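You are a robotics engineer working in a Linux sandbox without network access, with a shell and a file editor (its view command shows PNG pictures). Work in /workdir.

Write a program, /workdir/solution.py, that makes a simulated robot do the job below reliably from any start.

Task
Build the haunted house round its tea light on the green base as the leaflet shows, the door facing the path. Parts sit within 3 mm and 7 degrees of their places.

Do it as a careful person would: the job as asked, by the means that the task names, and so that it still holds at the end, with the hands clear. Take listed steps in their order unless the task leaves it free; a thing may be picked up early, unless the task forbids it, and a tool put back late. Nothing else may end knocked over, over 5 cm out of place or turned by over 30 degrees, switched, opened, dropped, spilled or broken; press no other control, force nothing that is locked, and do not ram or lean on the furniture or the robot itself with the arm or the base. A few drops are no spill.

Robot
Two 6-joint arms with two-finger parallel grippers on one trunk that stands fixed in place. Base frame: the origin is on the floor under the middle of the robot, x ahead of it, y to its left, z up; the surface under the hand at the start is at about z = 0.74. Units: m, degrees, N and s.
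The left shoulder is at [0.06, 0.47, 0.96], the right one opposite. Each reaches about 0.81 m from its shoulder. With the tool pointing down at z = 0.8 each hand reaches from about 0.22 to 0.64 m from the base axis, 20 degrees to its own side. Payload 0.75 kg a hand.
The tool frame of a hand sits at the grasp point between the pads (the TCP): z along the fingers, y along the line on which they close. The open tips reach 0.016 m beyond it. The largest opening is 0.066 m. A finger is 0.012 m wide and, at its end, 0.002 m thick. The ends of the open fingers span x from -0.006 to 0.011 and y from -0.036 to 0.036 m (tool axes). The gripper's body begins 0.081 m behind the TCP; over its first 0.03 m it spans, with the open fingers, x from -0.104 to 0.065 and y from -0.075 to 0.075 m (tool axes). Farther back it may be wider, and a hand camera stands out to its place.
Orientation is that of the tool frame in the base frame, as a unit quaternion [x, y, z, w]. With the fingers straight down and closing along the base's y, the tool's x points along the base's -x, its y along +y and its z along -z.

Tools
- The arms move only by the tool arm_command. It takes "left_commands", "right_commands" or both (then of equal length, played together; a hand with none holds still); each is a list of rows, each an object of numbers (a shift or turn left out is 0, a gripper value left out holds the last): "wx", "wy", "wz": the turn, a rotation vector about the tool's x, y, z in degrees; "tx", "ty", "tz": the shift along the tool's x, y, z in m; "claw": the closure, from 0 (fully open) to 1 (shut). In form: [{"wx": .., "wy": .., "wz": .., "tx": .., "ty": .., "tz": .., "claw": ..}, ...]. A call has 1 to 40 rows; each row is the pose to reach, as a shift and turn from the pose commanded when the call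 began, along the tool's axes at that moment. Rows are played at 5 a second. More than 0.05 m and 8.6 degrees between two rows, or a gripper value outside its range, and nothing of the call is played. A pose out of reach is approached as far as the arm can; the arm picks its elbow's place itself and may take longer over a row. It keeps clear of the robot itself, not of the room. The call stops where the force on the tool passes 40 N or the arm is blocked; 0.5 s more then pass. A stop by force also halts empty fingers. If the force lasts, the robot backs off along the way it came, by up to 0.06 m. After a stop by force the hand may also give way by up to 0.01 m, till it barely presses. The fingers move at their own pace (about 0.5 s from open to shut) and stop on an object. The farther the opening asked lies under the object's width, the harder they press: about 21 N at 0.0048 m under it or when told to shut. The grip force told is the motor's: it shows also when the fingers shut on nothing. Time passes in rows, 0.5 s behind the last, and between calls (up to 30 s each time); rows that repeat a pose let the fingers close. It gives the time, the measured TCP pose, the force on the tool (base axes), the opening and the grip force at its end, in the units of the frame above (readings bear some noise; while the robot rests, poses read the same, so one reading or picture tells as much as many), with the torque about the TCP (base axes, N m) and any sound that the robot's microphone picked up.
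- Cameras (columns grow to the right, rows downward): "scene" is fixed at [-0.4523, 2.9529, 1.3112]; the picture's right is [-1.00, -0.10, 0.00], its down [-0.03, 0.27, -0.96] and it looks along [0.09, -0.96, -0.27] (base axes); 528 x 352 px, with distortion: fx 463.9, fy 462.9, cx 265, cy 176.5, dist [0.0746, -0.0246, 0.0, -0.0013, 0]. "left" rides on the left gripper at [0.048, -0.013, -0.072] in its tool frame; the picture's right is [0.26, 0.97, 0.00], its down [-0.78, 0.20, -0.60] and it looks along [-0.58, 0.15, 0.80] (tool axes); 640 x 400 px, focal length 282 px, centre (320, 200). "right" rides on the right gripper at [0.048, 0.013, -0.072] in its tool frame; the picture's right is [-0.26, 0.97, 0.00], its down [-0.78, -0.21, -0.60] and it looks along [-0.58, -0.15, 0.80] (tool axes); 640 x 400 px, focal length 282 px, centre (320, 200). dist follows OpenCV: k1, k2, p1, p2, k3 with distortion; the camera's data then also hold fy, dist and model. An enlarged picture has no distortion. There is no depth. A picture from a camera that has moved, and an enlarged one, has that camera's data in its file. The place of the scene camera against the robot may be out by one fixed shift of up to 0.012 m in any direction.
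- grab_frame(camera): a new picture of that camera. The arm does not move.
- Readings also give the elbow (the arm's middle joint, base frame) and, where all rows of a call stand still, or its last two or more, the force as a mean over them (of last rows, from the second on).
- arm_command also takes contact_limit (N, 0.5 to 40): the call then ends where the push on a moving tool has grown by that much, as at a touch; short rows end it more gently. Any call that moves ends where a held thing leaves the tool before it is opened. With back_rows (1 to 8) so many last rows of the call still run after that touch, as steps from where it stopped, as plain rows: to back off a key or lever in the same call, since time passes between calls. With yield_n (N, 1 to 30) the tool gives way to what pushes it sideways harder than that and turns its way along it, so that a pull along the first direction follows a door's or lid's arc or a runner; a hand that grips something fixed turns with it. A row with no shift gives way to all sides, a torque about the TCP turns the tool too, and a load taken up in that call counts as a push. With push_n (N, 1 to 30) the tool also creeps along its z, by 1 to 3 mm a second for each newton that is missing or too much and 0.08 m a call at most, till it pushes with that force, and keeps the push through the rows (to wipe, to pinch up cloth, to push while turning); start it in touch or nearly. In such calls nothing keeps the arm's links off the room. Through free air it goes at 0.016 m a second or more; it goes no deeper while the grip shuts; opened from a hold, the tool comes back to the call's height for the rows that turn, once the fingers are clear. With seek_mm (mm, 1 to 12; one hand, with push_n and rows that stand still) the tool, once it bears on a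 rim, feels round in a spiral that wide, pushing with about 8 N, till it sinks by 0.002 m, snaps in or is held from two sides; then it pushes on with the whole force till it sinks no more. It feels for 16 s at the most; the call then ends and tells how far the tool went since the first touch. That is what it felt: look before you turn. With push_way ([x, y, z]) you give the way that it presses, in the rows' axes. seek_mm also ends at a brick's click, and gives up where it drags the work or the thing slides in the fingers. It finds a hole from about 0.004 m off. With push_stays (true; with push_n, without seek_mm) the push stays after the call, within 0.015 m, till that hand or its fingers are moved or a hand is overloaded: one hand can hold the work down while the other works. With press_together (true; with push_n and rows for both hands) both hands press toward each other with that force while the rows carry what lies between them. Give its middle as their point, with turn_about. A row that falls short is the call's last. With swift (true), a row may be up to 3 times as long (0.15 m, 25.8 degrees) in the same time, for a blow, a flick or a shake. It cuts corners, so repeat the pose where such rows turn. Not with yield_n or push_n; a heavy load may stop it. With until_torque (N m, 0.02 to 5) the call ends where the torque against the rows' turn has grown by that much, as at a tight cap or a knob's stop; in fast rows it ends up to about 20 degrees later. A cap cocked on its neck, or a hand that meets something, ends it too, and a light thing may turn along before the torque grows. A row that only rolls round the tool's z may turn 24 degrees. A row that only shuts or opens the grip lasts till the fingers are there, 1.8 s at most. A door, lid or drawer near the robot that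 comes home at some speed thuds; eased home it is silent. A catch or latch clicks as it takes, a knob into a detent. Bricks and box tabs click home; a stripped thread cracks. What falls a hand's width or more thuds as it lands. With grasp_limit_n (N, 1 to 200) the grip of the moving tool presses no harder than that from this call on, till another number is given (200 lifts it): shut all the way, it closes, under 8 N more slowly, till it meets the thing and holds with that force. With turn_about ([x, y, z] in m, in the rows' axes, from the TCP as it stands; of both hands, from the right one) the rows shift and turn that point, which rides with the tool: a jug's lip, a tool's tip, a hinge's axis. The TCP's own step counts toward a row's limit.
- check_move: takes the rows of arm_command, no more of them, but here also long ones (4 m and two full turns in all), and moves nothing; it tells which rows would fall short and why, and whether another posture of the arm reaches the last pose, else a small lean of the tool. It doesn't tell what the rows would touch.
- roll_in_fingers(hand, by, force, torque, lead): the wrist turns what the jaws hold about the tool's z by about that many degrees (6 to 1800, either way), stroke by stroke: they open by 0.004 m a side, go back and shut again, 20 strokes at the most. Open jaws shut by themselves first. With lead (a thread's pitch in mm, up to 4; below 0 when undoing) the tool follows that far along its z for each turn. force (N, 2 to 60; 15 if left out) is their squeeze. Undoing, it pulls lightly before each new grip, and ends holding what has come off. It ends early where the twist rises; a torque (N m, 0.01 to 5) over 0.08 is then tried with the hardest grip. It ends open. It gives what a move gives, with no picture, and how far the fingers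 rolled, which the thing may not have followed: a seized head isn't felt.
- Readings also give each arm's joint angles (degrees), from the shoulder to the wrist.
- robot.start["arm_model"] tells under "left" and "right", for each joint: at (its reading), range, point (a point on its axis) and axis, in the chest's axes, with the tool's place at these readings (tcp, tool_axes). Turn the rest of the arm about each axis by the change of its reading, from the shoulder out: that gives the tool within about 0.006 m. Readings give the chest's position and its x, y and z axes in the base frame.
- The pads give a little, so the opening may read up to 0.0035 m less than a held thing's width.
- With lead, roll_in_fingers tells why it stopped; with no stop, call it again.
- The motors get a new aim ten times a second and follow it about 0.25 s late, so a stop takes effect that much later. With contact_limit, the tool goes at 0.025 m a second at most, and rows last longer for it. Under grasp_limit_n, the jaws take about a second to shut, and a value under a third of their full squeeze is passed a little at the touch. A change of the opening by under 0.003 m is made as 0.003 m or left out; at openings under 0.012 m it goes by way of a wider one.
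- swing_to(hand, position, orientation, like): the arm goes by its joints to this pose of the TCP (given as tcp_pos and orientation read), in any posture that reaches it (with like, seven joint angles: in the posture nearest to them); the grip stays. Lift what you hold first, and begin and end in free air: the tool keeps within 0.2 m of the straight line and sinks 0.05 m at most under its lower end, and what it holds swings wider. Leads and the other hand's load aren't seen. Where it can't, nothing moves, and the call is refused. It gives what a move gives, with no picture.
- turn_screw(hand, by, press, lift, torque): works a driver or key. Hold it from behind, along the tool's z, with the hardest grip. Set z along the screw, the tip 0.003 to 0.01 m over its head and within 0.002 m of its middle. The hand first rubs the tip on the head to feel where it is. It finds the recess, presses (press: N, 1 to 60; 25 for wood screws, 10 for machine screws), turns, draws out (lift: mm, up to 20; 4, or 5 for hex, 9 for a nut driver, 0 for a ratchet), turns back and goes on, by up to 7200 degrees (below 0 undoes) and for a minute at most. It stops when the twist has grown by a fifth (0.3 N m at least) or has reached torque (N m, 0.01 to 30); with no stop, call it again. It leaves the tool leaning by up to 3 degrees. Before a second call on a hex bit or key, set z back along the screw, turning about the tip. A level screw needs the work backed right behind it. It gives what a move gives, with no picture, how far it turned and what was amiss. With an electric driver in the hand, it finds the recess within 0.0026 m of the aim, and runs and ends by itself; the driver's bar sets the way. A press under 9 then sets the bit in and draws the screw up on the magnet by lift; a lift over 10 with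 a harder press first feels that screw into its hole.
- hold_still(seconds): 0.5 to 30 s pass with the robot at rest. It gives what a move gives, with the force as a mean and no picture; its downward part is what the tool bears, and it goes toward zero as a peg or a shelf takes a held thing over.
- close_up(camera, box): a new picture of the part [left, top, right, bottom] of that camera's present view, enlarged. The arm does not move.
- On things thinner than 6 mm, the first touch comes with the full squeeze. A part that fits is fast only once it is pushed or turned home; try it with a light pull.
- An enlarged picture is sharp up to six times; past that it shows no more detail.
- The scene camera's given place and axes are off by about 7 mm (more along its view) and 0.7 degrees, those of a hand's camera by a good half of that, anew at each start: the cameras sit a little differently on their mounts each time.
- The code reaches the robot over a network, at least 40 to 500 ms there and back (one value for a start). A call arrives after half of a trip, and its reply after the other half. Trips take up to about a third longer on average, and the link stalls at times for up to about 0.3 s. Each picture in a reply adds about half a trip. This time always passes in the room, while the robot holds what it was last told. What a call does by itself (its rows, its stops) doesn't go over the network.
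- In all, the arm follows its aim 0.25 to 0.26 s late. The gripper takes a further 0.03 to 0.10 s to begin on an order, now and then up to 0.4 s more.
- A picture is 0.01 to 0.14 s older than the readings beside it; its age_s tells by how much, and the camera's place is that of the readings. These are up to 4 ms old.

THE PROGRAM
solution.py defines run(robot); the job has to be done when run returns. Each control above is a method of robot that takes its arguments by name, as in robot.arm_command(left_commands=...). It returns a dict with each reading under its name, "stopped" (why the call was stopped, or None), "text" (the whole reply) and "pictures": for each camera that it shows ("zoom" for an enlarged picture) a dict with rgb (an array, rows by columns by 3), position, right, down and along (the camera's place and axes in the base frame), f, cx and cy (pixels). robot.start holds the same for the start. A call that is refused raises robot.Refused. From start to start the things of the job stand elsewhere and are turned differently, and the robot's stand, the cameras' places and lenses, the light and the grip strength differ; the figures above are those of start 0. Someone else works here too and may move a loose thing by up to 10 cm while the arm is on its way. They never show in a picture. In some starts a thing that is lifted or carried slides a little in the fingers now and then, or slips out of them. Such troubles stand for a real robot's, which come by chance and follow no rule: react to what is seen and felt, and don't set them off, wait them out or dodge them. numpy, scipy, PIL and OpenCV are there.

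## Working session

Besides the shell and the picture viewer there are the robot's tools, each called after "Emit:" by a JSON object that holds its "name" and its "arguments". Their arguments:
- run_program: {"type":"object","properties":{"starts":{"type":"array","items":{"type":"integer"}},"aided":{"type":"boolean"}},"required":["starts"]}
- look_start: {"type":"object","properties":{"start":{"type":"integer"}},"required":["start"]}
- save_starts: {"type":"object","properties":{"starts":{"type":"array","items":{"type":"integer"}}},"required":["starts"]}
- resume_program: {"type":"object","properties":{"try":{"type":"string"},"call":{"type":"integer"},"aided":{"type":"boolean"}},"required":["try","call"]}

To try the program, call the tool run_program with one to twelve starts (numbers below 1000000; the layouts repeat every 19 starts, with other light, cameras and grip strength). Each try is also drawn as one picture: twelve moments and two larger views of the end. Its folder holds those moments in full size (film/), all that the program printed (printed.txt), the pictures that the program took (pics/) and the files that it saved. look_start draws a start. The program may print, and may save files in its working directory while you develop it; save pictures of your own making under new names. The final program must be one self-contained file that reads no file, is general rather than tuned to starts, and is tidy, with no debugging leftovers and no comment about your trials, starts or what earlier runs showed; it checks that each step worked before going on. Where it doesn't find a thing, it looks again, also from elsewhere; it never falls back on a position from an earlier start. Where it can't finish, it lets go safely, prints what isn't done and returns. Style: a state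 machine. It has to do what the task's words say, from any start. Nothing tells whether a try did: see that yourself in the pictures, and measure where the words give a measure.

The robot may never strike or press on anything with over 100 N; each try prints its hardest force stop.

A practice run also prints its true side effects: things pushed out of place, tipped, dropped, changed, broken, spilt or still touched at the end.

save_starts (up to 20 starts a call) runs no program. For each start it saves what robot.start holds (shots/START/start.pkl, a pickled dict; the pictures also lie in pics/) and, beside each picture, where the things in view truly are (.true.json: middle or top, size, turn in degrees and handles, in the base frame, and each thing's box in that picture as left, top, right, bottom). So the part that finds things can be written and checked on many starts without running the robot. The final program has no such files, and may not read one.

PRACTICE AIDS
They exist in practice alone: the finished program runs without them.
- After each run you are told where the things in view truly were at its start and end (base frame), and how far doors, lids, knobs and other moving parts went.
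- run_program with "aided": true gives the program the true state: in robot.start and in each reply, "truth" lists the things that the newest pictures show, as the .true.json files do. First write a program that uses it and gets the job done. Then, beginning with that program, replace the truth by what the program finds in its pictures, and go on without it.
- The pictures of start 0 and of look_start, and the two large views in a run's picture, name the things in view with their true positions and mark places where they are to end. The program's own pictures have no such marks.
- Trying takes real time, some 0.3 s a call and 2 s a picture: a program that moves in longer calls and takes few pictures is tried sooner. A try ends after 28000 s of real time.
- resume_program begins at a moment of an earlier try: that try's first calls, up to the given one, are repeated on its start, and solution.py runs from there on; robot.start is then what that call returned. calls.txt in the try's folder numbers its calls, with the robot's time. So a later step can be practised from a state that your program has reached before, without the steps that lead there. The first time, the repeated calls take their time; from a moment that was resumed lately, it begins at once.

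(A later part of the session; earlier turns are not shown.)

Emit:
{"name": "run_program", "arguments": {"starts": [191,192,193,194,195,196,197,198,199,200,201,202]}}

```text
start 191: the program ran to its end; ended at 1249 s after 618 calls; force stops 0; side effects: none; picture: runs/041_start191/film.png
truly, at the start (base frame, m): graveyard base middle [0.49, 0.078, 0.749], turned -167.0 degrees; battery tea light middle [0.364, 0.418, 0.758], turned 179.0 degrees; window wall middle [0.43, 0.278, 0.776], turned -75.0 degrees; window wall middle [0.399, 0.269, 0.776], turned -75.0 degrees; window wall middle [0.368, 0.261, 0.776], turned -75.0 degrees; door wall middle [0.337, 0.253, 0.776], turned -75.0 degrees; grooved corner post middle [0.536, -0.076, 0.782], turned -78.0 degrees; grooved corner post middle [0.545, -0.119, 0.782], turned -78.0 degrees; grooved corner post middle [0.554, -0.162, 0.782], turned -78.0 degrees; grooved corner post middle [0.563, -0.205, 0.782], turned -78.0 degrees; upper storey middle [0.601, 0.258, 0.768], turned -171.0 degrees; slate roof middle [0.469, 0.378, 0.758], turned 20.0 degrees; chimney middle [0.661, -0.087, 0.756], turned -118.0 degrees; roof bat middle [0.501, -0.192, 0.775], turned -78.0 degrees; gravestone middle [0.424, -0.111, 0.766], turned -78.0 degrees; dead tree middle [0.483, -0.108, 0.778], turned -78.0 degrees
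truly, at the end (base frame, m): graveyard base middle [0.358, 0.067, 0.749], turned -99.0 degrees; window wall middle [0.372, 0.029, 0.786], turned 172.0 degrees; door wall middle [0.342, 0.069, 0.786], turned -99.0 degrees; grooved corner post middle [0.348, 0.105, 0.782], turned -9.0 degrees; grooved corner post middle [0.336, 0.034, 0.782], turned -9.0 degrees; grooved corner post middle [0.408, 0.023, 0.782], turned -9.0 degrees; upper storey middle [0.377, 0.063, 0.842], turned 81.0 degrees; slate roof middle [0.376, 0.063, 0.882], turned -99.0 degrees; chimney middle [0.38, 0.088, 0.906], turned 171.0 degrees; chimney middle [0.372, 0.037, 0.906], turned 171.0 degrees; roof bat middle [0.376, 0.063, 0.921], turned -99.0 degrees; gravestone middle [0.299, 0.014, 0.766], turned -99.0 degrees; dead tree middle [0.319, 0.141, 0.778], turned -99.0 degrees; earring box middle [0.387, -0.425, 0.748], turned -84.0 degrees; wall holder middle [0.381, 0.265, 0.747], turned -74.0 degrees; candle tin middle [0.492, -0.425, 0.748], turned -100.0 degrees
Setback: the base is not where it was
The house is built.

start 192: the program ran to its end; ended at 986 s after 604 calls; force stops 0; side effects: none; picture: runs/041_start192/film.png
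truly, at the start (base frame, m): graveyard base middle [0.463, 0.103, 0.749], turned -68.0 degrees; battery tea light middle [0.262, 0.412, 0.758], turned 38.0 degrees; window wall middle [0.32, 0.282, 0.776], turned -90.0 degrees; window wall middle [0.288, 0.282, 0.776], turned -90.0 degrees; window wall middle [0.256, 0.282, 0.776], turned -90.0 degrees; door wall middle [0.224, 0.282, 0.776], turned -90.0 degrees; grooved corner post middle [0.565, -0.07, 0.782], turned -99.0 degrees; grooved corner post middle [0.559, -0.113, 0.782], turned -99.0 degrees; grooved corner post middle [0.552, -0.157, 0.782], turned -99.0 degrees; grooved corner post middle [0.546, -0.2, 0.782], turned -99.0 degrees; upper storey middle [0.505, 0.329, 0.768], turned -10.0 degrees; slate roof middle [0.381, 0.406, 0.758], turned 154.0 degrees; chimney middle [0.471, -0.292, 0.756], turned 77.0 degrees; chimney middle [0.281, 0.158, 0.756], turned 59.0 degrees; roof bat middle [0.492, -0.166, 0.775], turned -99.0 degrees; gravestone middle [0.449, -0.063, 0.766], turned -99.0 degrees
truly, at the end (base frame, m): graveyard base middle [0.324, 0.045, 0.749], turned -53.0 degrees; battery tea light middle [0.34, 0.056, 0.772], turned 128.0 degrees; window wall middle [0.362, 0.028, 0.786], turned 37.0 degrees; window wall middle [0.319, 0.086, 0.786], turned -143.0 degrees; door wall middle [0.312, 0.035, 0.786], turned 127.0 degrees; grooved corner post middle [0.333, 0.006, 0.782], turned -53.0 degrees; grooved corner post middle [0.348, 0.107, 0.782], turned -53.0 degrees; grooved corner post middle [0.29, 0.064, 0.782], turned -53.0 degrees; grooved corner post middle [0.391, 0.049, 0.782], turned -53.0 degrees; upper storey middle [0.34, 0.057, 0.842], turned -53.0 degrees; slate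 roof middle [0.341, 0.058, 0.882], turned 127.0 degrees; chimney middle [0.325, 0.079, 0.906], turned 37.0 degrees; chimney middle [0.356, 0.037, 0.906], turned 127.0 degrees; roof bat middle [0.341, 0.058, 0.921], turned -53.0 degrees; gravestone middle [0.321, -0.035, 0.766], turned -53.0 degrees; dead tree middle [0.245, 0.069, 0.778], turned -53.0 degrees
The house is built.

start 193: the program ran to its end; ended at 1073 s after 593 calls; force stops 0; side effects: none; picture: runs/041_start193/film.png
truly, at the start (base frame, m): graveyard base middle [0.329, 0.127, 0.749], turned 114.0 degrees; battery tea light middle [0.372, 0.426, 0.758], turned 29.0 degrees; window wall middle [0.385, 0.33, 0.776], turned -75.0 degrees; window wall middle [0.354, 0.322, 0.776], turned -75.0 degrees; window wall middle [0.323, 0.314, 0.776], turned -75.0 degrees; door wall middle [0.292, 0.306, 0.776], turned -75.0 degrees; grooved corner post middle [0.502, -0.065, 0.782], turned -95.0 degrees; grooved corner post middle [0.499, -0.109, 0.782], turned -95.0 degrees; grooved corner post middle [0.495, -0.152, 0.782], turned -95.0 degrees; grooved corner post middle [0.492, -0.196, 0.782], turned -95.0 degrees; upper storey middle [0.535, 0.275, 0.768], turned 172.0 degrees; slate roof middle [0.582, 0.423, 0.758], turned -11.0 degrees; chimney middle [0.496, 0.032, 0.756], turned -143.0 degrees; chimney middle [0.286, -0.175, 0.756], turned -170.0 degrees; roof bat middle [0.436, -0.166, 0.775], turned -95.0 degrees; gravestone middle [0.386, -0.066, 0.766], turned -95.0 degrees
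truly, at the end (base frame, m): graveyard base middle [0.3, 0.067, 0.749], turned 99.0 degrees; window wall middle [0.245, 0.058, 0.786], turned 99.0 degrees; window wall middle [0.286, 0.029, 0.786], turned -172.0 degrees; window wall middle [0.275, 0.1, 0.786], turned -171.0 degrees; door wall middle [0.316, 0.07, 0.786], turned -81.0 degrees; grooved corner post middle [0.31, 0.106, 0.782], turned -81.0 degrees; grooved corner post middle [0.239, 0.094, 0.782], turned 10.0 degrees; grooved corner post middle [0.25, 0.023, 0.782], turned 99.0 degrees; grooved corner post middle [0.321, 0.034, 0.782], turned 99.0 degrees; upper storey middle [0.28, 0.065, 0.842], turned 99.0 degrees; slate roof middle [0.28, 0.065, 0.882], turned -81.0 degrees; chimney middle [0.276, 0.091, 0.906], turned 99.0 degrees; chimney middle [0.284, 0.039, 0.906], turned 9.0 degrees; roof bat middle [0.28, 0.066, 0.921], turned 98.0 degrees; gravestone middle [0.339, 0.136, 0.766], turned 99.0 degrees; dead tree middle [0.36, 0.009, 0.778], turned 99.0 degrees
The house is built.

start 194: the program ran to its end; ended at 1230 s after 650 calls; force stops 1, the hardest at 40 N; side effects: none; picture: runs/041_start194/film.png
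truly, at the start (base frame, m): graveyard base middle [0.53, 0.162, 0.749], turned -5.0 degrees; battery tea light middle [0.345, 0.138, 0.758], turned -157.0 degrees; window wall middle [0.494, 0.328, 0.776], turned -98.0 degrees; window wall middle [0.462, 0.333, 0.776], turned -98.0 degrees; window wall middle [0.43, 0.338, 0.776], turned -98.0 degrees; door wall middle [0.399, 0.343, 0.776], turned -98.0 degrees; grooved corner post middle [0.479, -0.036, 0.782], turned -65.0 degrees; grooved corner post middle [0.498, -0.076, 0.782], turned -65.0 degrees; grooved corner post middle [0.517, -0.116, 0.782], turned -65.0 degrees; grooved corner post middle [0.535, -0.156, 0.782], turned -65.0 degrees; upper storey middle [0.641, 0.451, 0.768], turned 108.0 degrees; slate roof middle [0.333, 0.444, 0.758], turned 9.0 degrees; chimney middle [0.401, -0.219, 0.747], turned 102.0 degrees; chimney middle [0.63, 0.054, 0.756], turned 72.0 degrees; roof bat middle [0.472, -0.157, 0.775], turned -65.0 degrees; gravestone middle [0.379, -0.095, 0.766], turned -65.0 degrees
truly, at the end (base frame, m): graveyard base middle [0.388, 0.099, 0.749], turned -93.0 degrees; window wall middle [0.405, 0.062, 0.786], turned -3.0 degrees; door wall middle [0.372, 0.1, 0.786], turned -93.0 degrees; grooved corner post middle [0.374, 0.136, 0.782], turned -93.0 degrees; grooved corner post middle [0.442, 0.06, 0.782], turned -93.0 degrees; grooved corner post middle [0.37, 0.064, 0.782], turned -3.0 degrees; upper storey middle [0.407, 0.097, 0.842], turned 87.0 degrees; slate roof middle [0.408, 0.11, 0.884], turned 89.0 degrees; chimney middle [0.409, 0.14, 0.904], turned 89.0 degrees; roof bat middle [0.466, -0.154, 0.775], turned -64.0 degrees; gravestone middle [0.373, -0.094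, 0.766], turned -64.0 degrees; dead tree middle [0.429, -0.077, 0.778], turned -64.0 degrees; earring box middle [0.387, -0.375, 0.748], turned -84.0 degrees; wall holder middle [0.445, 0.336, 0.747], turned -98.0 degrees; candle tin middle [0.492, -0.375, 0.748], turned -100.0 degrees
Setback: the window wall does not sit well
Setback: the chimney was not gripped well
Setback: the chimney was not gripped well
Setback: the chimney was not gripped well
Setback: the chimney was not gripped well
Setback: stopped in row 8 (right hand): the force on the tool passed its limit at 40 N (the readings are from after the stop) (hand on the other arm); the commanded pose is now the measured one
Setback: it found no way there; nothing moved
Setback: stopped in row 3 (left hand): the arm was blocked (forearm on something outside); the commanded pose is now the measured one
Setback: the roof has shifted
Not done: roof, chimney, bat, tree, gravestone.

start 195: the program ran to its end; ended at 1195 s after 698 calls; force stops 0; side effects: none; picture: runs/041_start195/film.png
truly, at the start (base frame, m): graveyard base middle [0.406, -0.031, 0.749], turned -6.0 degrees; battery tea light middle [0.672, 0.31, 0.758], turned 13.0 degrees; window wall middle [0.456, 0.173, 0.776], turned -93.0 degrees; window wall middle [0.424, 0.175, 0.776], turned -93.0 degrees; window wall middle [0.392, 0.176, 0.776], turned -93.0 degrees; door wall middle [0.36, 0.178, 0.776], turned -93.0 degrees; grooved corner post middle [0.484, -0.175, 0.782], turned -76.0 degrees; grooved corner post middle [0.495, -0.218, 0.782], turned -76.0 degrees; grooved corner post middle [0.505, -0.261, 0.782], turned -76.0 degrees; grooved corner post middle [0.516, -0.303, 0.782], turned -76.0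 degrees; upper storey middle [0.586, 0.188, 0.768], turned -36.0 degrees; slate roof middle [0.359, 0.316, 0.758], turned -51.0 degrees; chimney middle [0.596, -0.147, 0.756], turned -165.0 degrees; chimney middle [0.642, -0.278, 0.756], turned -92.0 degrees; roof bat middle [0.454, -0.292, 0.775], turned -76.0 degrees; gravestone middle [0.374, -0.214, 0.766], turned -76.0 degrees
truly, at the end (base frame, m): graveyard base middle [0.383, -0.035, 0.749], turned -7.0 degrees; battery tea light middle [0.385, -0.015, 0.772], turned -90.0 degrees; window wall middle [0.35, -0.011, 0.786], turned -97.0 degrees; door wall middle [0.381, -0.051, 0.786], turned -7.0 degrees; grooved corner post middle [0.346, -0.046, 0.782], turned -7.0 degrees; grooved corner post middle [0.417, -0.055, 0.782], turned -7.0 degrees; grooved corner post middle [0.355, 0.025, 0.782], turned 84.0 degrees; upper storey middle [0.387, -0.014, 0.842], turned -7.0 degrees; slate roof middle [0.387, -0.014, 0.882], turned 173.0 degrees; chimney middle [0.361, -0.011, 0.906], turned -7.0 degrees; roof bat middle [0.387, -0.014, 0.921], turned -7.0 degrees; gravestone middle [0.439, -0.092, 0.766], turned -6.0 degrees; dead tree middle [0.312, -0.076, 0.778], turned -7.0 degrees; earring box middle [0.387, -0.525, 0.748], turned -84.0 degrees; post holder middle [0.441, -0.255, 0.747], turned -76.0 degrees
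Setback: the gravestone did not go in
Setback: the gravestone did not go in
Setback: the tree did not go in
The house is built.

start 196: the program ran to its end; ended at 1191 s after 608 calls; force stops 0; side effects: none; picture: runs/041_start196/film.png
truly, at the start (base frame, m): graveyard base middle [0.397, 0.054, 0.749], turned 106.0 degrees; battery tea light middle [0.288, 0.225, 0.758], turned -159.0 degrees; window wall middle [0.486, 0.264, 0.776], turned -92.0 degrees; window wall middle [0.454, 0.265, 0.776], turned -92.0 degrees; window wall middle [0.422, 0.266, 0.776], turned -92.0 degrees; door wall middle [0.39, 0.267, 0.776], turned -92.0 degrees; grooved corner post middle [0.436, -0.15, 0.782], turned -99.0 degrees; grooved corner post middle [0.43, -0.193, 0.782], turned -99.0 degrees; grooved corner post middle [0.423, -0.237, 0.782], turned -99.0 degrees; grooved corner post middle [0.416, -0.28, 0.782], turned -99.0 degrees; upper storey middle [0.637, 0.224, 0.768], turned -113.0 degrees; slate roof middle [0.508, 0.394, 0.758], turned 171.0 degrees; chimney middle [0.548, -0.055, 0.756], turned -142.0 degrees; chimney middle [0.513, -0.368, 0.756], turned -125.0 degrees; roof bat middle [0.363, -0.246, 0.775], turned -99.0 degrees; gravestone middle [0.32, -0.143, 0.766], turned -99.0 degrees
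truly, at the end (base frame, m): graveyard base middle [0.375, 0.002, 0.749], turned 3.0 degrees; battery tea light middle [0.374, 0.021, 0.772], turned -178.0 degrees; window wall middle [0.338, 0.02, 0.786], turned 93.0 degrees; door wall middle [0.376, -0.014, 0.786], turned 3.0 degrees; grooved corner post middle [0.336, 0.056, 0.782], turned -87.0 degrees; grooved corner post middle [0.34, -0.016, 0.782], turned 4.0 degrees; grooved corner post middle [0.412, -0.012, 0.782], turned 3.0 degrees; upper storey middle [0.374, 0.022, 0.842], turned -177.0 degrees; slate roof middle [0.374, 0.022, 0.882], turned 3.0 degrees; chimney middle [0.349, 0.02, 0.906], turned -88.0 degrees; chimney middle [0.401, 0.024, 0.906], turned 3.0 degrees; roof bat middle [0.374, 0.022, 0.921], turned 3.0 degrees; gravestone middle [0.439, -0.045, 0.766], turned 3.0 degrees; dead tree middle [0.312, -0.051, 0.778], turned 3.0 degrees; earring box middle [0.337, -0.475, 0.748], turned -84.0 degrees; wall holder middle [0.432, 0.268, 0.747], turned -92.0 degrees
The house is built.

start 197: the program ran to its end; ended at 1084 s after 604 calls; force stops 0; side effects: none; picture: runs/041_start197/film.png
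truly, at the start (base frame, m): graveyard base middle [0.386, 0.136, 0.749], turned -92.0 degrees; battery tea light middle [0.312, 0.451, 0.758], turned -95.0 degrees; window wall middle [0.408, 0.36, 0.776], turned -87.0 degrees; window wall middle [0.376, 0.358, 0.776], turned -87.0 degrees; window wall middle [0.344, 0.356, 0.776], turned -87.0 degrees; door wall middle [0.312, 0.355, 0.776], turned -87.0 degrees; grooved corner post middle [0.548, -0.037, 0.782], turned -107.0 degrees; grooved corner post middle [0.535, -0.079, 0.782], turned -107.0 degrees; grooved corner post middle [0.522, -0.121, 0.782], turned -107.0 degrees; grooved corner post middle [0.51, -0.163, 0.782], turned -107.0 degrees; upper storey middle [0.526, 0.332, 0.768], turned -113.0 degrees; slate roof middle [0.435, 0.451, 0.758], turned 177.0 degrees; chimney middle [0.246, -0.152, 0.756], turned 3.0 degrees; chimney middle [0.417, -0.254, 0.756], turned -9.0 degrees; roof bat middle [0.462, -0.122, 0.775], turned -107.0 degrees; gravestone middle [0.433, -0.014, 0.766], turned -107.0 degrees
truly, at the end (base frame, m): graveyard base middle [0.342, 0.139, 0.749], turned -107.0 degrees; window wall middle [0.372, 0.167, 0.786], turned -17.0 degrees; window wall middle [0.352, 0.098, 0.786], turned 164.0 degrees; door wall middle [0.327, 0.144, 0.786], turned 73.0 degrees; grooved corner post middle [0.338, 0.178, 0.782], turned 163.0 degrees; grooved corner post middle [0.386, 0.088, 0.782], turned -106.0 degrees; grooved corner post middle [0.317, 0.108, 0.782], turned -17.0 degrees; grooved corner post middle [0.406, 0.157, 0.782], turned -17.0 degrees; upper storey middle [0.363, 0.133, 0.842], turned 73.0 degrees; slate roof middle [0.363, 0.133, 0.882], turned -107.0 degrees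; chimney middle [0.356, 0.108, 0.906], turned -107.0 degrees; chimney middle [0.371, 0.158, 0.906], turned -17.0 degrees; roof bat middle [0.363, 0.133, 0.921], turned -107.0 degrees; gravestone middle [0.277, 0.093, 0.766], turned -106.0 degrees; dead tree middle [0.313, 0.216, 0.778], turned -106.0 degrees; earring box middle [0.337, -0.375, 0.748], turned -84.0 degrees
Setback: the post holder has moved
The house is built.

start 198: the program ran to its end; ended at 1328 s after 697 calls; force stops 0; side effects: none; picture: runs/041_start198/film.png
truly, at the start (base frame, m): graveyard base middle [0.403, 0.122, 0.749], turned -169.0 degrees; battery tea light middle [0.348, 0.376, 0.758], turned -141.0 degrees; window wall middle [0.368, 0.275, 0.776], turned -96.0 degrees; window wall middle [0.337, 0.279, 0.776], turned -96.0 degrees; window wall middle [0.305, 0.283, 0.776], turned -96.0 degrees; door wall middle [0.273, 0.286, 0.776], turned -96.0 degrees; grooved corner post middle [0.453, -0.043, 0.782], turned -82.0 degrees; grooved corner post middle [0.459, -0.086, 0.782], turned -82.0 degrees; grooved corner post middle [0.466, -0.13, 0.782], turned -82.0 degrees; grooved corner post middle [0.472, -0.173, 0.782], turned -82.0 degrees; upper storey middle [0.496, 0.297, 0.768], turned -158.0 degrees; slate roof middle [0.539, 0.428, 0.758], turned 101.0 degrees; roof bat middle [0.411, -0.156, 0.775], turned -82.0 degrees; gravestone middle [0.34, -0.07, 0.766], turned -82.0 degrees; dead tree middle [0.399, -0.071, 0.778], turned -82.0 degrees; post holder middle [0.405, -0.116, 0.747], turned -82.0 degrees
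truly, at the end (base frame, m): graveyard base middle [0.363, 0.097, 0.749], turned -140.0 degrees; window wall middle [0.403, 0.104, 0.786], turned -50.0 degrees; window wall middle [0.399, 0.054, 0.786], turned -140.0 degrees; window wall middle [0.348, 0.058, 0.786], turned 130.0 degrees; grooved corner post middle [0.426, 0.077, 0.782], turned 40.0 degrees; grooved corner post middle [0.371, 0.03, 0.782], turned -140.0 degrees; grooved corner post middle [0.325, 0.086, 0.782], turned -50.0 degrees; grooved corner post middle [0.38, 0.132, 0.782], turned -141.0 degrees; upper storey middle [0.376, 0.082, 0.842], turned 39.0 degrees; slate roof middle [0.377, 0.082, 0.882], turned -141.0 degrees; chimney middle [0.357, 0.065, 0.906], turned 129.0 degrees; chimney middle [0.397, 0.098, 0.906], turned 129.0 degrees; roof bat middle [0.376, 0.082, 0.921], turned -141.0 degrees; gravestone middle [0.283, 0.095, 0.766], turned -140.0 degrees; dead tree middle [0.381, 0.178, 0.778], turned -140.0 degrees; earring box middle [0.287, -0.425, 0.748], turned -84.0 degrees
Setback: the bat does not sit well
Setback: the gravestone did not go in
The house is built.

start 199: the program ran to its end; ended at 388 s after 112 calls; force stops 0; side effects: none; picture: runs/041_start199/film.png
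truly, at the start (base frame, m): graveyard base middle [0.306, 0.062, 0.749], turned -9.0 degrees; window wall middle [0.393, 0.256, 0.776], turned -73.0 degrees; window wall middle [0.362, 0.247, 0.776], turned -73.0 degrees; window wall middle [0.332, 0.238, 0.776], turned -73.0 degrees; door wall middle [0.301, 0.228, 0.776], turned -73.0 degrees; grooved corner post middle [0.348, -0.129, 0.782], turned -74.0 degrees; grooved corner post middle [0.36, -0.171, 0.782], turned -74.0 degrees; grooved corner post middle [0.372, -0.213, 0.782], turned -74.0 degrees; grooved corner post middle [0.384, -0.256, 0.782], turned -74.0 degrees; upper storey middle [0.536, 0.28, 0.768], turned -168.0 degrees; slate roof middle [0.476, 0.389, 0.758], turned 2.0 degrees; chimney middle [0.445, 0.025, 0.756], turned -144.0 degrees; chimney middle [0.309, -0.072, 0.756], turned 13.0 degrees; roof bat middle [0.322, -0.247, 0.775], turned -74.0 degrees; gravestone middle [0.239, -0.172, 0.766], turned -74.0 degrees; dead tree middle [0.298, -0.165, 0.778], turned -74.0 degrees
truly, at the end (base frame, m): graveyard base middle [0.306, 0.062, 0.749], turned -9.0 degrees; window wall middle [0.393, 0.256, 0.776], turned -73.0 degrees; window wall middle [0.362, 0.247, 0.776], turned -73.0 degrees; window wall middle [0.332, 0.238, 0.776], turned -73.0 degrees; door wall middle [0.301, 0.228, 0.776], turned -73.0 degrees; grooved corner post middle [0.348, -0.129, 0.782], turned -74.0 degrees; grooved corner post middle [0.36, -0.171, 0.782], turned -74.0 degrees; grooved corner post middle [0.372, -0.213, 0.782], turned -74.0 degrees; grooved corner post middle [0.384, -0.256, 0.782], turned -74.0 degrees; upper storey middle [0.536, 0.28, 0.768], turned -168.0 degrees; slate roof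 middle [0.476, 0.389, 0.758], turned 2.0 degrees; chimney middle [0.445, 0.025, 0.756], turned -144.0 degrees; chimney middle [0.309, -0.072, 0.756], turned 13.0 degrees; roof bat middle [0.322, -0.247, 0.775], turned -74.0 degrees; gravestone middle [0.239, -0.172, 0.766], turned -74.0 degrees; dead tree middle [0.298, -0.165, 0.778], turned -74.0 degrees
Not done: tea light, post, post, post, post, window wall, window wall, window wall, door wall, upper storey, roof, chimney, chimney, bat, tree, gravestone.

start 200: the program ran to its end; ended at 1183 s after 640 calls; force stops 0; side effects: none; picture: runs/041_start200/film.png
truly, at the start (base frame, m): graveyard base middle [0.485, 0.119, 0.749], turned -170.0 degrees; battery tea light middle [0.394, 0.399, 0.758], turned -132.0 degrees; window wall middle [0.426, 0.307, 0.776], turned -82.0 degrees; window wall middle [0.394, 0.303, 0.776], turned -82.0 degrees; window wall middle [0.363, 0.298, 0.776], turned -82.0 degrees; door wall middle [0.331, 0.294, 0.776], turned -82.0 degrees; grooved corner post middle [0.607, -0.041, 0.782], turned -75.0 degrees; grooved corner post middle [0.618, -0.083, 0.782], turned -75.0 degrees; grooved corner post middle [0.63, -0.126, 0.782], turned -75.0 degrees; grooved corner post middle [0.641, -0.169, 0.782], turned -75.0 degrees; upper storey middle [0.579, 0.301, 0.768], turned -119.0 degrees; slate roof middle [0.659, 0.436, 0.758], turned -40.0 degrees; chimney middle [0.412, -0.049, 0.756], turned -84.0 degrees; chimney middle [0.428, -0.276, 0.756], turned 39.0 degrees; roof bat middle [0.578, -0.158, 0.775], turned -75.0 degrees; gravestone middle [0.498, -0.081, 0.766], turned -75.0 degrees
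truly, at the end (base frame, m): graveyard base middle [0.363, 0.081, 0.749], turned -98.0 degrees; window wall middle [0.387, 0.114, 0.786], turned -8.0 degrees; window wall middle [0.378, 0.043, 0.786], turned -7.0 degrees; door wall middle [0.346, 0.083, 0.786], turned -97.0 degrees; grooved corner post middle [0.414, 0.038, 0.782], turned -8.0 degrees; grooved corner post middle [0.423, 0.11, 0.782], turned -7.0 degrees; grooved corner post middle [0.342, 0.047, 0.782], turned -8.0 degrees; grooved corner post middle [0.351, 0.12, 0.782], turned -8.0 degrees; upper storey middle [0.382, 0.078, 0.842], turned 83.0 degrees; slate roof middle [0.382, 0.078, 0.882], turned -97.0 degrees; chimney middle [0.379, 0.052, 0.906], turned -8.0 degrees; chimney middle [0.385, 0.104, 0.906], turned 173.0 degrees; roof bat middle [0.381, 0.078, 0.921], turned -97.0 degrees; gravestone middle [0.305, 0.027, 0.766], turned -98.0 degrees; dead tree middle [0.321, 0.154, 0.778], turned -97.0 degrees; earring box middle [0.387, -0.375, 0.748], turned -84.0 degrees
Setback: the post did not go in
The house is built.

start 201: the program ran to its end; ended at 1193 s after 652 calls; force stops 0; side effects: none; picture: runs/041_start201/film.png
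truly, at the start (base frame, m): graveyard base middle [0.377, 0.04, 0.749], turned -90.0 degrees; battery tea light middle [0.449, 0.398, 0.758], turned -94.0 degrees; window wall middle [0.312, 0.236, 0.776], turned -119.0 degrees; window wall middle [0.284, 0.251, 0.776], turned -119.0 degrees; window wall middle [0.256, 0.267, 0.776], turned -119.0 degrees; door wall middle [0.228, 0.282, 0.776], turned -119.0 degrees; grooved corner post middle [0.337, -0.113, 0.782], turned -98.0 degrees; grooved corner post middle [0.331, -0.157, 0.782], turned -98.0 degrees; grooved corner post middle [0.325, -0.2, 0.782], turned -98.0 degrees; grooved corner post middle [0.319, -0.244, 0.782], turned -98.0 degrees; upper storey middle [0.48, 0.237, 0.768], turned 166.0 degrees; slate roof middle [0.291, 0.39, 0.758], turned -139.0 degrees; chimney middle [0.393, -0.124, 0.756], turned -15.0 degrees; chimney middle [0.385, -0.301, 0.756], turned -76.0 degrees; roof bat middle [0.265, -0.21, 0.775], turned -98.0 degrees; dead tree middle [0.277, -0.126, 0.778], turned -98.0 degrees
truly, at the end (base frame, m): graveyard base middle [0.378, 0.042, 0.749], turned -91.0 degrees; window wall middle [0.398, 0.006, 0.786], turned 180.0 degrees; door wall middle [0.363, 0.042, 0.786], turned 90.0 degrees; grooved corner post middle [0.362, 0.079, 0.782], turned 90.0 degrees; grooved corner post middle [0.362, 0.006, 0.782], turned 89.0 degrees; upper storey middle [0.399, 0.042, 0.842], turned -90.0 degrees; slate roof middle [0.399, 0.043, 0.882], turned -90.0 degrees; chimney middle [0.399, 0.017, 0.906], turned -90.0 degrees; chimney middle [0.399, 0.069, 0.906], turned -90.0 degrees; roof bat middle [0.399, 0.043, 0.921], turned -90.0 degrees; gravestone middle [0.328, -0.019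, 0.766], turned -91.0 degrees; dead tree middle [0.329, 0.109, 0.778], turned -89.0 degrees; earring box middle [0.287, -0.475, 0.748], turned -84.0 degrees; wall holder middle [0.27, 0.257, 0.747], turned -118.0 degrees; candle tin middle [0.392, -0.475, 0.748], turned -100.0 degrees; post holder middle [0.27, -0.167, 0.747], turned -97.0 degrees
Setback: the tree did not go in
Setback: the gravestone did not go in
The house is built.

start 202: the program ran to its end; ended at 1088 s after 629 calls; force stops 0; side effects: none; picture: runs/041_start202/film.png
truly, at the start (base frame, m): graveyard base middle [0.456, -0.005, 0.749], turned 2.0 degrees; window wall middle [0.408, 0.213, 0.776], turned -89.0 degrees; window wall middle [0.376, 0.212, 0.776], turned -89.0 degrees; window wall middle [0.344, 0.212, 0.776], turned -89.0 degrees; door wall middle [0.312, 0.211, 0.776], turned -89.0 degrees; grooved corner post middle [0.415, -0.208, 0.782], turned -90.0 degrees; grooved corner post middle [0.415, -0.252, 0.782], turned -90.0 degrees; grooved corner post middle [0.415, -0.296, 0.782], turned -90.0 degrees; grooved corner post middle [0.416, -0.34, 0.782], turned -90.0 degrees; upper storey middle [0.503, 0.16, 0.768], turned 98.0 degrees; slate roof middle [0.556, 0.312, 0.758], turned 43.0 degrees; chimney middle [0.511, -0.143, 0.756], turned -91.0 degrees; roof bat middle [0.357, -0.315, 0.775], turned -90.0 degrees; gravestone middle [0.299, -0.22, 0.766], turned -90.0 degrees; dead tree middle [0.357, -0.229, 0.778], turned -90.0 degrees; wall holder middle [0.36, 0.212, 0.747], turned -89.0 degrees
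truly, at the end (base frame, m): graveyard base middle [0.383, -0.039, 0.749], turned -14.0 degrees; battery tea light middle [0.388, -0.019, 0.772], turned -52.0 degrees; window wall middle [0.396, 0.015, 0.786], turned -13.0 degrees; window wall middle [0.353, -0.012, 0.786], turned -104.0 degrees; door wall middle [0.38, -0.055, 0.786], turned 167.0 degrees; grooved corner post middle [0.431, 0.007, 0.782], turned -104.0 degrees; grooved corner post middle [0.361, 0.024, 0.782], turned -105.0 degrees; grooved corner post middle [0.415, -0.063, 0.782], turned -14.0 degrees; grooved corner post middle [0.344, -0.046, 0.782], turned -13.0 degrees; upper storey middle [0.388, -0.02, 0.842], turned 166.0 degrees; slate roof middle [0.389, -0.02, 0.882], turned -14.0 degrees; chimney middle [0.414, -0.026, 0.906], turned -104.0 degrees; chimney middle [0.364, -0.013, 0.906], turned 76.0 degrees; roof bat middle [0.389, -0.02, 0.921], turned -14.0 degrees; gravestone middle [0.432, -0.103, 0.766], turned -13.0 degrees; dead tree middle [0.307, -0.072, 0.778], turned -14.0 degrees
Setback: the gravestone did not go in
The house is built.
```

```bash
cd /workdir; ls runs/041_start199 runs/041_start199/pics | head -80; cat runs/041_start199/printed.txt; cat runs/041_start199/calls.txt | head -130
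```

```text
runs/041_start199:
calls.txt
film
film.png
pics
printed.txt
solution.py

runs/041_start199/pics:
000_left.json
000_left.png
000_right.json
000_right.png
000_scene.json
000_scene.png
005_left.json
005_left.png
007_left.json
007_left.png
010_left.json
010_left.png
012_left.json
012_left.png
015_left.json
015_left.png
017_right.json
017_right.png
020_right.json
020_right.png
022_right.json
022_right.png
025_right.json
025_right.png
027_right.json
027_right.png
030_zoom.json
030_zoom.png
033_zoom.json
033_zoom.png
036_zoom.json
036_zoom.png
038_zoom.json
038_zoom.png
041_zoom.json
041_zoom.png
046_zoom.json
046_zoom.png
050_zoom.json
050_zoom.png
053_zoom.json
053_zoom.png
056_zoom.json
056_zoom.png
059_zoom.json
059_zoom.png
063_zoom.json
063_zoom.png
066_zoom.json
066_zoom.png
068_zoom.json
068_zoom.png
070_zoom.json
070_zoom.png
073_zoom.json
073_zoom.png
075_zoom.json
075_zoom.png
078_left.json
078_left.png
080_zoom.json
080_zoom.png
081_zoom.json
081_zoom.png
082_left.json
082_left.png
084_right.json
084_right.png
087_zoom.json
087_zoom.png
089_zoom.json
Not done: tea light, post, post, post, post, window wall, window wall, window wall, door wall, upper storey, roof, chimney, chimney, bat, tree, gravestone.
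1 2.0 s swing_to
2 3.7 s swing_to
3 6.5 s arm_command
4 6.6 s grab_frame
5 8.7 s arm_command
6 8.8 s grab_frame
7 12.1 s arm_command
8 12.1 s grab_frame
9 14.4 s arm_command
10 14.5 s grab_frame
11 18.2 s arm_command
12 18.3 s grab_frame
13 21.2 s arm_command
14 21.3 s grab_frame
15 23.4 s arm_command
16 23.4 s grab_frame
17 26.7 s arm_command
18 26.8 s grab_frame
19 29.1 s arm_command
20 29.2 s grab_frame
21 32.9 s arm_command
22 33.0 s grab_frame
23 42.5 s arm_command
24 42.6 s close_up
25 49.0 s arm_command
26 49.1 s close_up
27 54.5 s arm_command
28 54.7 s close_up
29 58.8 s arm_command
30 58.9 s close_up
31 64.2 s arm_command
32 64.3 s close_up
33 71.0 s arm_command
34 77.0 s arm_command
35 77.0 s close_up
36 86.2 s arm_command
37 87.6 s arm_command
38 87.7 s close_up
39 94.3 s arm_command
40 94.4 s close_up
41 99.8 s arm_command
42 99.9 s close_up
43 105.8 s arm_command
44 105.8 s close_up
45 109.6 s arm_command
46 121.8 s arm_command
47 121.9 s close_up
48 154.1 s arm_command
49 154.2 s close_up
50 158.0 s arm_command
51 158.0 s close_up
52 162.1 s arm_command
53 162.1 s close_up
54 181.2 s arm_command
55 181.2 s close_up
56 187.2 s arm_command
57 187.3 s close_up
58 194.1 s arm_command
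59 194.2 s grab_frame
60 199.4 s arm_command
61 199.5 s close_up
62 200.5 s close_up
63 201.3 s grab_frame
64 203.5 s arm_command
65 203.6 s grab_frame
66 207.3 s arm_command
67 207.4 s close_up
68 211.1 s arm_command
69 211.2 s close_up
70 225.6 s arm_command
71 225.7 s grab_frame
72 229.1 s arm_command
73 229.1 s close_up
74 234.5 s arm_command
75 234.6 s close_up
76 248.6 s arm_command
77 248.7 s grab_frame
78 252.6 s arm_command
79 252.6 s grab_frame
80 256.3 s arm_command
81 256.4 s close_up
82 262.0 s arm_command
83 262.1 s grab_frame
84 263.1 s close_up
85 266.5 s arm_command
86 266.6 s close_up
87 277.3 s close_up
88 281.0 s arm_command
89 281.1 s close_up
90 294.6 s arm_command
91 294.8 s grab_frame
92 298.0 s arm_command
93 298.1 s close_up
94 302.2 s arm_command
95 302.3 s close_up
96 317.1 s arm_command
97 317.1 s close_up
98 321.1 s arm_command
99 321.2 s close_up
100 339.1 s arm_command
101 339.2 s grab_frame
102 340.4 s close_up
103 345.1 s arm_command
104 345.2 s close_up
105 363.0 s arm_command
106 363.1 s grab_frame
107 366.3 s arm_command
108 366.4 s close_up
109 369.9 s arm_command
110 370.0 s close_up
111 383.8 s arm_command
112 388.2 s arm_command
```

```bash
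cd /workdir; cat src/j_build.py
```

```text
from i_scout import *
#---
# ---------------------------------------------------------------- the job

class Builder:
    """The state machine: each state does one step, checks it, and returns the next state."""

    PATIENCE = 16                               # setbacks, or moves, borne before the next part sits
    NUDGES = np.array([(0, 0), (0, 0), (0, 0), (1, 0), (-1, 0), (0, 1), (0, -1), (0, 0),
                       (1.4, 1.4), (-1.4, -1.4), (1.4, -1.4), (-1.4, 1.4)]) * 0.9 * MM

    def __init__(self, robot):
        self.refused, self.calibration = robot.Refused, Calibration()
        self.room = Room([Arm(robot, side, self.calibration) for side in SIDES])
        self.planner = Planner(self.room)
        self.scout = Scout(self.room, self.planner)
        self.pictures = []                      # wide ones, not yet searched
        self.chores, self.ready = [], False     # the moves that make the site ready, and whether it is
        self.misleading = []                    # the eye points from which a part was aimed in vain
        self.move, self.attempts, self.setbacks = Move(), 0, 0
        self.unsure = self.ending = False       # whether the house is to be looked over; whether the work ends

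    def run(self):
        state = self.survey
        while state:
            try:
                state = state()
            except (Trouble, self.refused, ValueError) as trouble:
                if state in (self.approach, self.grasp, self.offer, self.take_over):
                    self.planner.shun(self.move)
                state = self.setback(trouble, self.recover)

    def setback(self, reason, state):
        print(f'Setback: {reason}')
        self.setbacks, self.unsure = self.setbacks + 1, True
        if self.setbacks > self.PATIENCE + 3:
            return self.let_go if self.room.holder() and self.setbacks <= self.PATIENCE + 6 else self.report
        return self.give_up if self.setbacks > self.PATIENCE and not self.ending else state

    # ---- getting to know the table

    def survey(self):
        """Takes wide pictures of the whole table."""
        self.calibration.forget()
        self.pictures = []
        for thing in self.room.things:
            thing.lost = thing.parent is None
        for arm in self.room.arms:
            arm.swing(aside(arm))
        for arm in self.room.arms:
            for posture in overviews(arm)[::-1]:
                arm.travel([posture])
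                self.pictures.append(self.scout.look(arm))
        return self.find_base

    def find_base(self):
        base = self.room.base
        for pictures in self.scout.sweep(self.pictures):
            fits = [self.scout.match(picture, base, at, BASE.rests, 0.06, (20, 4, 20, 4)) for picture in pictures
                    for at in picture.hints(BASE.shape, BASE.colours, self.room.cells)]
            fit = max(fits, key=lambda fit: fit.worth, default=None)
            if fit and fit.worth > 4:
                base.put(levelled(fit.pose))
                return self.calibrate
        return self.give_up

    def calibrate(self):
        """Finds the arms' errors from views of the base."""
        for picture in self.pictures:
            self.scout.study(self.calibration, picture)
        if not all(self.scout.calibrate(self.calibration, arm) for arm in self.room.arms):
            return self.setback('the views of the base disagree', self.survey)
        for picture in self.pictures:
            chain = self.calibration.chains[picture.side]
            picture.put(chain.tool(picture.q), chain.mount)
        return self.search

    def search(self):
        """Looks for all that is lost."""
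        room, scout, lost = self.room, self.scout, [thing for thing in self.room.things if thing.lost]
        known = [thing for thing in lost if thing.place is not None]
        rounds = scout.sweep(self.pictures, [thing.pose[:3, 3] for thing in known])
        self.pictures, self.chores, scout.refuted = [], [], []
        for thing in known:
            scout.try_seats(thing)
        while any(thing.lost for thing in lost):
            pictures = next(rounds, None)
            if pictures is None:
                return self.give_up
            for thing in lost:
                if thing.lost:
                    scout.seek(thing, pictures)
            room.chart(pictures)
        return self.choose

    # ---- moving a thing

    def choose(self):
        """Decides what to move next."""
        room, planner = self.room, self.planner
        if any(thing.lost for thing in room.things):
            return self.search
        if room.holder():
            return self.carry
        if self.unsure or not room.steps_left():
            return self.inspect
        fresh = not (self.ready or self.chores)
        if fresh:
            self.chores = planner.arrangement()
        self.move = self.chores[0] if self.chores else planner.next_move(room.steps_left()[0])
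        self.ready = bool(self.move) and not self.chores
        if not self.move and not fresh:
            return self.choose
        self.move = self.move or planner.freeing_move(room.steps_left()[0])
        self.attempts += 1
        return self.approach if self.move and self.attempts <= self.PATIENCE else self.give_up

    def approach(self):
        """Brings the hand over the thing and looks whether that is still where it was."""
        move, planner = self.move, self.planner
        arm, root, before = move.arm, move.thing.root, move.pick
        planner.go(arm, planner.hover(move))
        planner.watch(move)
        if not self.scout.recheck(root, arm):
            return self.setback(f'the {root.kind.name} is not where it was', self.search)
        moved = untwist(inv(before) @ move.pick)
        if norm(moved[:3]) > 6 * MM or norm(moved[3:]) > 8 * DEG:
            self.chores = []
            return self.setback(f'the {root.kind.name} has moved', self.choose)
        return self.grasp

    def grasp(self):
        move = self.move
        arm, thing = move.arm, move.thing
        arm.grip(move.opening)
        depth = thing.corners[:, 2].max() - apply(move.pick, fingertips(0.0))[:, 2].min()
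        start = drawn(move.pick, np.clip(depth + 4 * MM, 16 * MM, 30 * MM))
        self.planner.go(arm, arm.chain.joints(start))
        arm.home_in(PAD, apply(start, PAD), (move.opening - move.width) / 4)
        if self.pinch(move):
            return self.drag if thing is self.room.base else self.carry
        if arm.width < 1.5 * MM and self.setbacks > 1:
            thing.lose()
        arm.grip(move.opening)
        raise Trouble(f'the {thing.kind.name} was not gripped well')

    def pinch(self, move):
        """Closes the hand on the thing and tells whether it holds. The pads centre it and line it up."""
        arm, pad = move.arm, move.pick @ shift(PAD)
        arm.home_in(PAD, pad[:3, 3], min(MM, (move.opening - move.width) / 6))
        if norm(apply(arm.pose, PAD) - pad[:3, 3]) < 4 * MM:
            arm.grip(0)
            if max(move.width - 4 * MM, 1.5 * MM) < arm.width < move.width * np.abs(move.turn[0]).sum() + 2.5 * MM:
                slip = untwist(inv(arm.pose @ shift(PAD)) @ pad) * [1, 0, 1, 0, 1, 0]
                move.thing.put(arm.pose @ shift(PAD) @ twist(slip) @ inv(move.grip @ shift(PAD)), arm)
                arm.load, arm.doubt = move.thing, 0.0
        return bool(arm.load)

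    def drag(self):
        """Slides the base over the table."""
        move = self.move
        move.arm.travel(move.arm.chain.joints(move.way[1:] @ inv(move.thing.place)), 0.009)
        move.arm.relax()
        return self.release

    def carry(self):
        """Brings the held part over its seat, or else over one that this hold allows."""
        planner, arm = self.planner, self.room.holder()
        seats = [seat for seat in self.room.steps_left()[0] if seat.kind is arm.load.kind and not self.ending]
        meant = [self.move.seat] if self.move.seat and not self.ending else []
        move = planner.onward(arm, meant) or planner.onward(arm, seats)
        if not move and seats:
            self.move = planner.handing_over(arm, seats) or self.move
            if self.move.arm is not arm:
                return self.offer
        move = move or planner.onward(arm, planner.stops(arm.load))
        if not move:
            return self.setback(f'there is no place for the {arm.load.kind.name}', self.let_go)
        move.thing.place, move.turn, self.move = move.thing.place @ move.turn, np.eye(4), move
        planner.go(arm, arm.chain.joints(raised(move.seat.pose @ move.grip, move.seat.entry + 0.03)))
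        planner.watch(move, self.misleading[-2:])
        return self.aim

    def offer(self):
        """Holds the part out to the other hand, which comes up and looks at it."""
        move, giver = self.move, self.room.holder()
        self.planner.go(giver, move.offer)
        move.arm.grip(move.opening)
        self.planner.go(move.arm, move.arm.chain.joints(backed(move.pick)))
        if not all(self.scout.sight(giver, None)):
            raise Trouble(f'the {move.thing.kind.name} is not seen in the hand')
        apart = untwist(inv(backed(move.pick)) @ move.arm.pose)
        if norm(apart[:3]) > 0.015 or norm(apart[3:]) > 12 * DEG:
            return self.setback(f'the {move.thing.kind.name} has turned in the hand', self.carry)
        return self.take_over

    def take_over(self):
        """The other hand grips the part, and the first lets go and draws back."""
        move, giver = self.move, self.room.holder()
        try:
            move.arm.glide(move.pick)
            if not self.pinch(move):
                raise Trouble(f'the {move.thing.kind.name} was not taken over')
        finally:
            empty = giver if move.arm.load else move.arm
            empty.load = None
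            empty.grip(min(giver.opening + self.planner.LOOSE, WIDEST) if empty is giver else move.opening)
            empty.glide(backed(empty.pose))
        giver.grip(WIDEST)
        self.attempts += 1
        return self.carry if self.attempts <= self.PATIENCE else self.give_up

    def aim(self):
        """Measures the part against its seat."""
        move, used = self.move, []
        for _ in range(3):
            part_seen, seat_seen = self.scout.sight(move.arm, move.seat.support)
            if part_seen and seat_seen:
                return self.insert if self.planner.onward(move.arm, [move.seat]) else self.carry
            used.append(self.room.other(move.arm).view().eye)
            self.planner.watch(move, used)
        if seat_seen:
            self.planner.shun(move)
            return self.setback(f'the {move.thing.kind.name} is not seen in the hand', self.let_go)
        move.seat.support.root.lose()
        return self.setback(f'the {move.seat.support.kind.name} is not where it was', self.search)

    def insert(self):
        """Lowers the part into its seat and feels whether it goes all the way."""
        arm, thing, seat = self.move.arm, self.move.thing, self.move.seat
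        tip, goal = thing.place[:3, 3], seat.pose[:3, 3] + np.r_[self.NUDGES[self.setbacks % len(self.NUDGES)], 0]
        arm.travel(arm.chain.joints(raised(seat.pose @ inv(thing.place), seat.entry + np.array([30, 20]) * MM)), 0.008)
        left, most = arm.lower(tip, goal, seat.entry), np.clip(seat.entry - 4 * MM, 2 * MM, 7 * MM)
        slotted = seat.support and seat.support.kind in PLATES and seat.entry < 12 * MM
        felt = slotted and self.misleading and most <= left < seat.entry + 2 * MM
        if felt:
            arm.feel()
        if felt or 3 * MM < left < most:
            self.scout.sight(arm, seat.support)
            left = (thing.pose - seat.pose)[2, 3]
        if felt and left < most:
            arm.home_in(apply(thing.place, thing.shape.middle), apply(seat.pose, thing.shape.middle), MM)
        if left < most:
            return self.release
        self.planner.rise(arm, 0.02)
        self.misleading.append(self.room.other(arm).view().eye)
        return self.setback(f'the {thing.kind.name} did not go in', self.carry)

    def release(self):
        move = self.move
        arm, thing = move.arm, move.thing
        if thing is self.room.base:
            thing.put(levelled(thing.pose))
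        else:
            thing.settle(move.seat)
        arm.load = None
        arm.grip(move.opening)
        self.planner.withdraw(arm)
        arm.grip(WIDEST)
        if self.chores and thing is self.chores[0].thing:
            self.chores.pop(0)
            self.ready = not self.chores
        return self.give_up if self.ending else self.check

    def check(self):
        """Looks whether the thing has stayed where it was put."""
        scout, arm, thing = self.scout, self.move.arm, self.move.thing
        if not thing.parent:
            scout.recheck(thing, arm)
            return self.choose
        points = np.r_[thing.points(), thing.parent.points()]
        pictures = [scout.look(arm), scout.look(self.room.other(arm), points, 0.012)]
        if not scout.verify(thing, pictures):
            return self.setback(f'the {thing.kind.name} does not sit well', self.choose)
        if thing not in self.room.spare(thing.kind):
            self.setbacks, self.attempts, self.misleading, self.planner.shunned = 0, 0, [], []
            self.unsure |= thing.kind is DOOR
        return self.choose

    # ---- the end, and trouble

    def inspect(self):
        """Looks from two sides whether the parts that can be seen still sit in the house."""
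        room, scout = self.room, self.scout
        house, pictures = room.stack(room.base), []
        hidden = [BASE, LIGHT] + [POST, WALL, DOOR] * (not room.spare(STOREY))
        parts = [part for part in house if part.kind not in hidden]
        if parts:
            points = np.vstack([thing.points(8) for thing in house])
            for _ in range(2):
                pictures.append(scout.close_look(points, house, [picture.eye for picture in pictures]))
            found = scout.gauge(parts, pictures)
            if not any(seen for seen, _, _ in found) and not scout.refit(room.base, pictures[0]):
                room.base.lose()
                return self.setback('the base is not where it was', self.search)
            for part, (seen, _, sits) in zip(parts, found):
                if not (seen and sits) and not scout.verify(part, [scout.close_look(part.points(), [part])]):
                    laden = len(room.stack(part)) > 1
                    return self.setback(f'the {part.kind.name} has shifted', self.give_up if laden else self.choose)
        self.unsure = False
        return self.choose if room.steps_left() else self.park

    def recover(self):
        """Frees the arms after a move that went wrong."""
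        for arm in self.room.arms:
            if arm.load and (arm.load is self.room.base or not arm.holds()):
                arm.load.lose()
                arm.load, opening = None, arm.opening + self.planner.TIGHT
                arm.grip(min(opening, WIDEST))
            self.planner.rise(arm, 0.02)
            if not arm.load:
                arm.grip(WIDEST)
        self.chores = []
        if self.ending:
            return self.give_up
        return self.choose if self.calibration.views else self.survey

    def give_up(self):
        """Sets down what a hand still holds."""
        self.ending = True
        return self.carry if self.room.holder() else self.park

    def let_go(self):
        """Sets a part that can't be placed by sight down by feel, on open table if there is a way to it."""
        arm = self.room.holder()
        thing, arm.doubt = arm.load, arm.load.shape.radius
        with contextlib.suppress(Trouble):
            self.planner.go(arm, self.planner.over_clearing(arm))
        pad = apply(arm.pose, PAD)
        arm.lower(PAD, np.r_[pad[:2], TABLE + 9 * MM], pad[2] - TABLE - 0.025)
        thing.lose()
        arm.load = None
        arm.grip(WIDEST)
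        self.planner.rise(arm, 0.02)
        return self.park if self.ending else self.search

    def park(self):
        self.ending = True
        for arm in self.room.arms:
            self.planner.go(arm, aside(arm))
        return self.report

    def report(self):
        missing = [seat.kind.name for step in self.room.steps_left() for seat in step]
        print('Not done: ' + ', '.join(missing) + '.' if missing else 'The house is built.')


def run(robot):
    Builder(robot).run()
```

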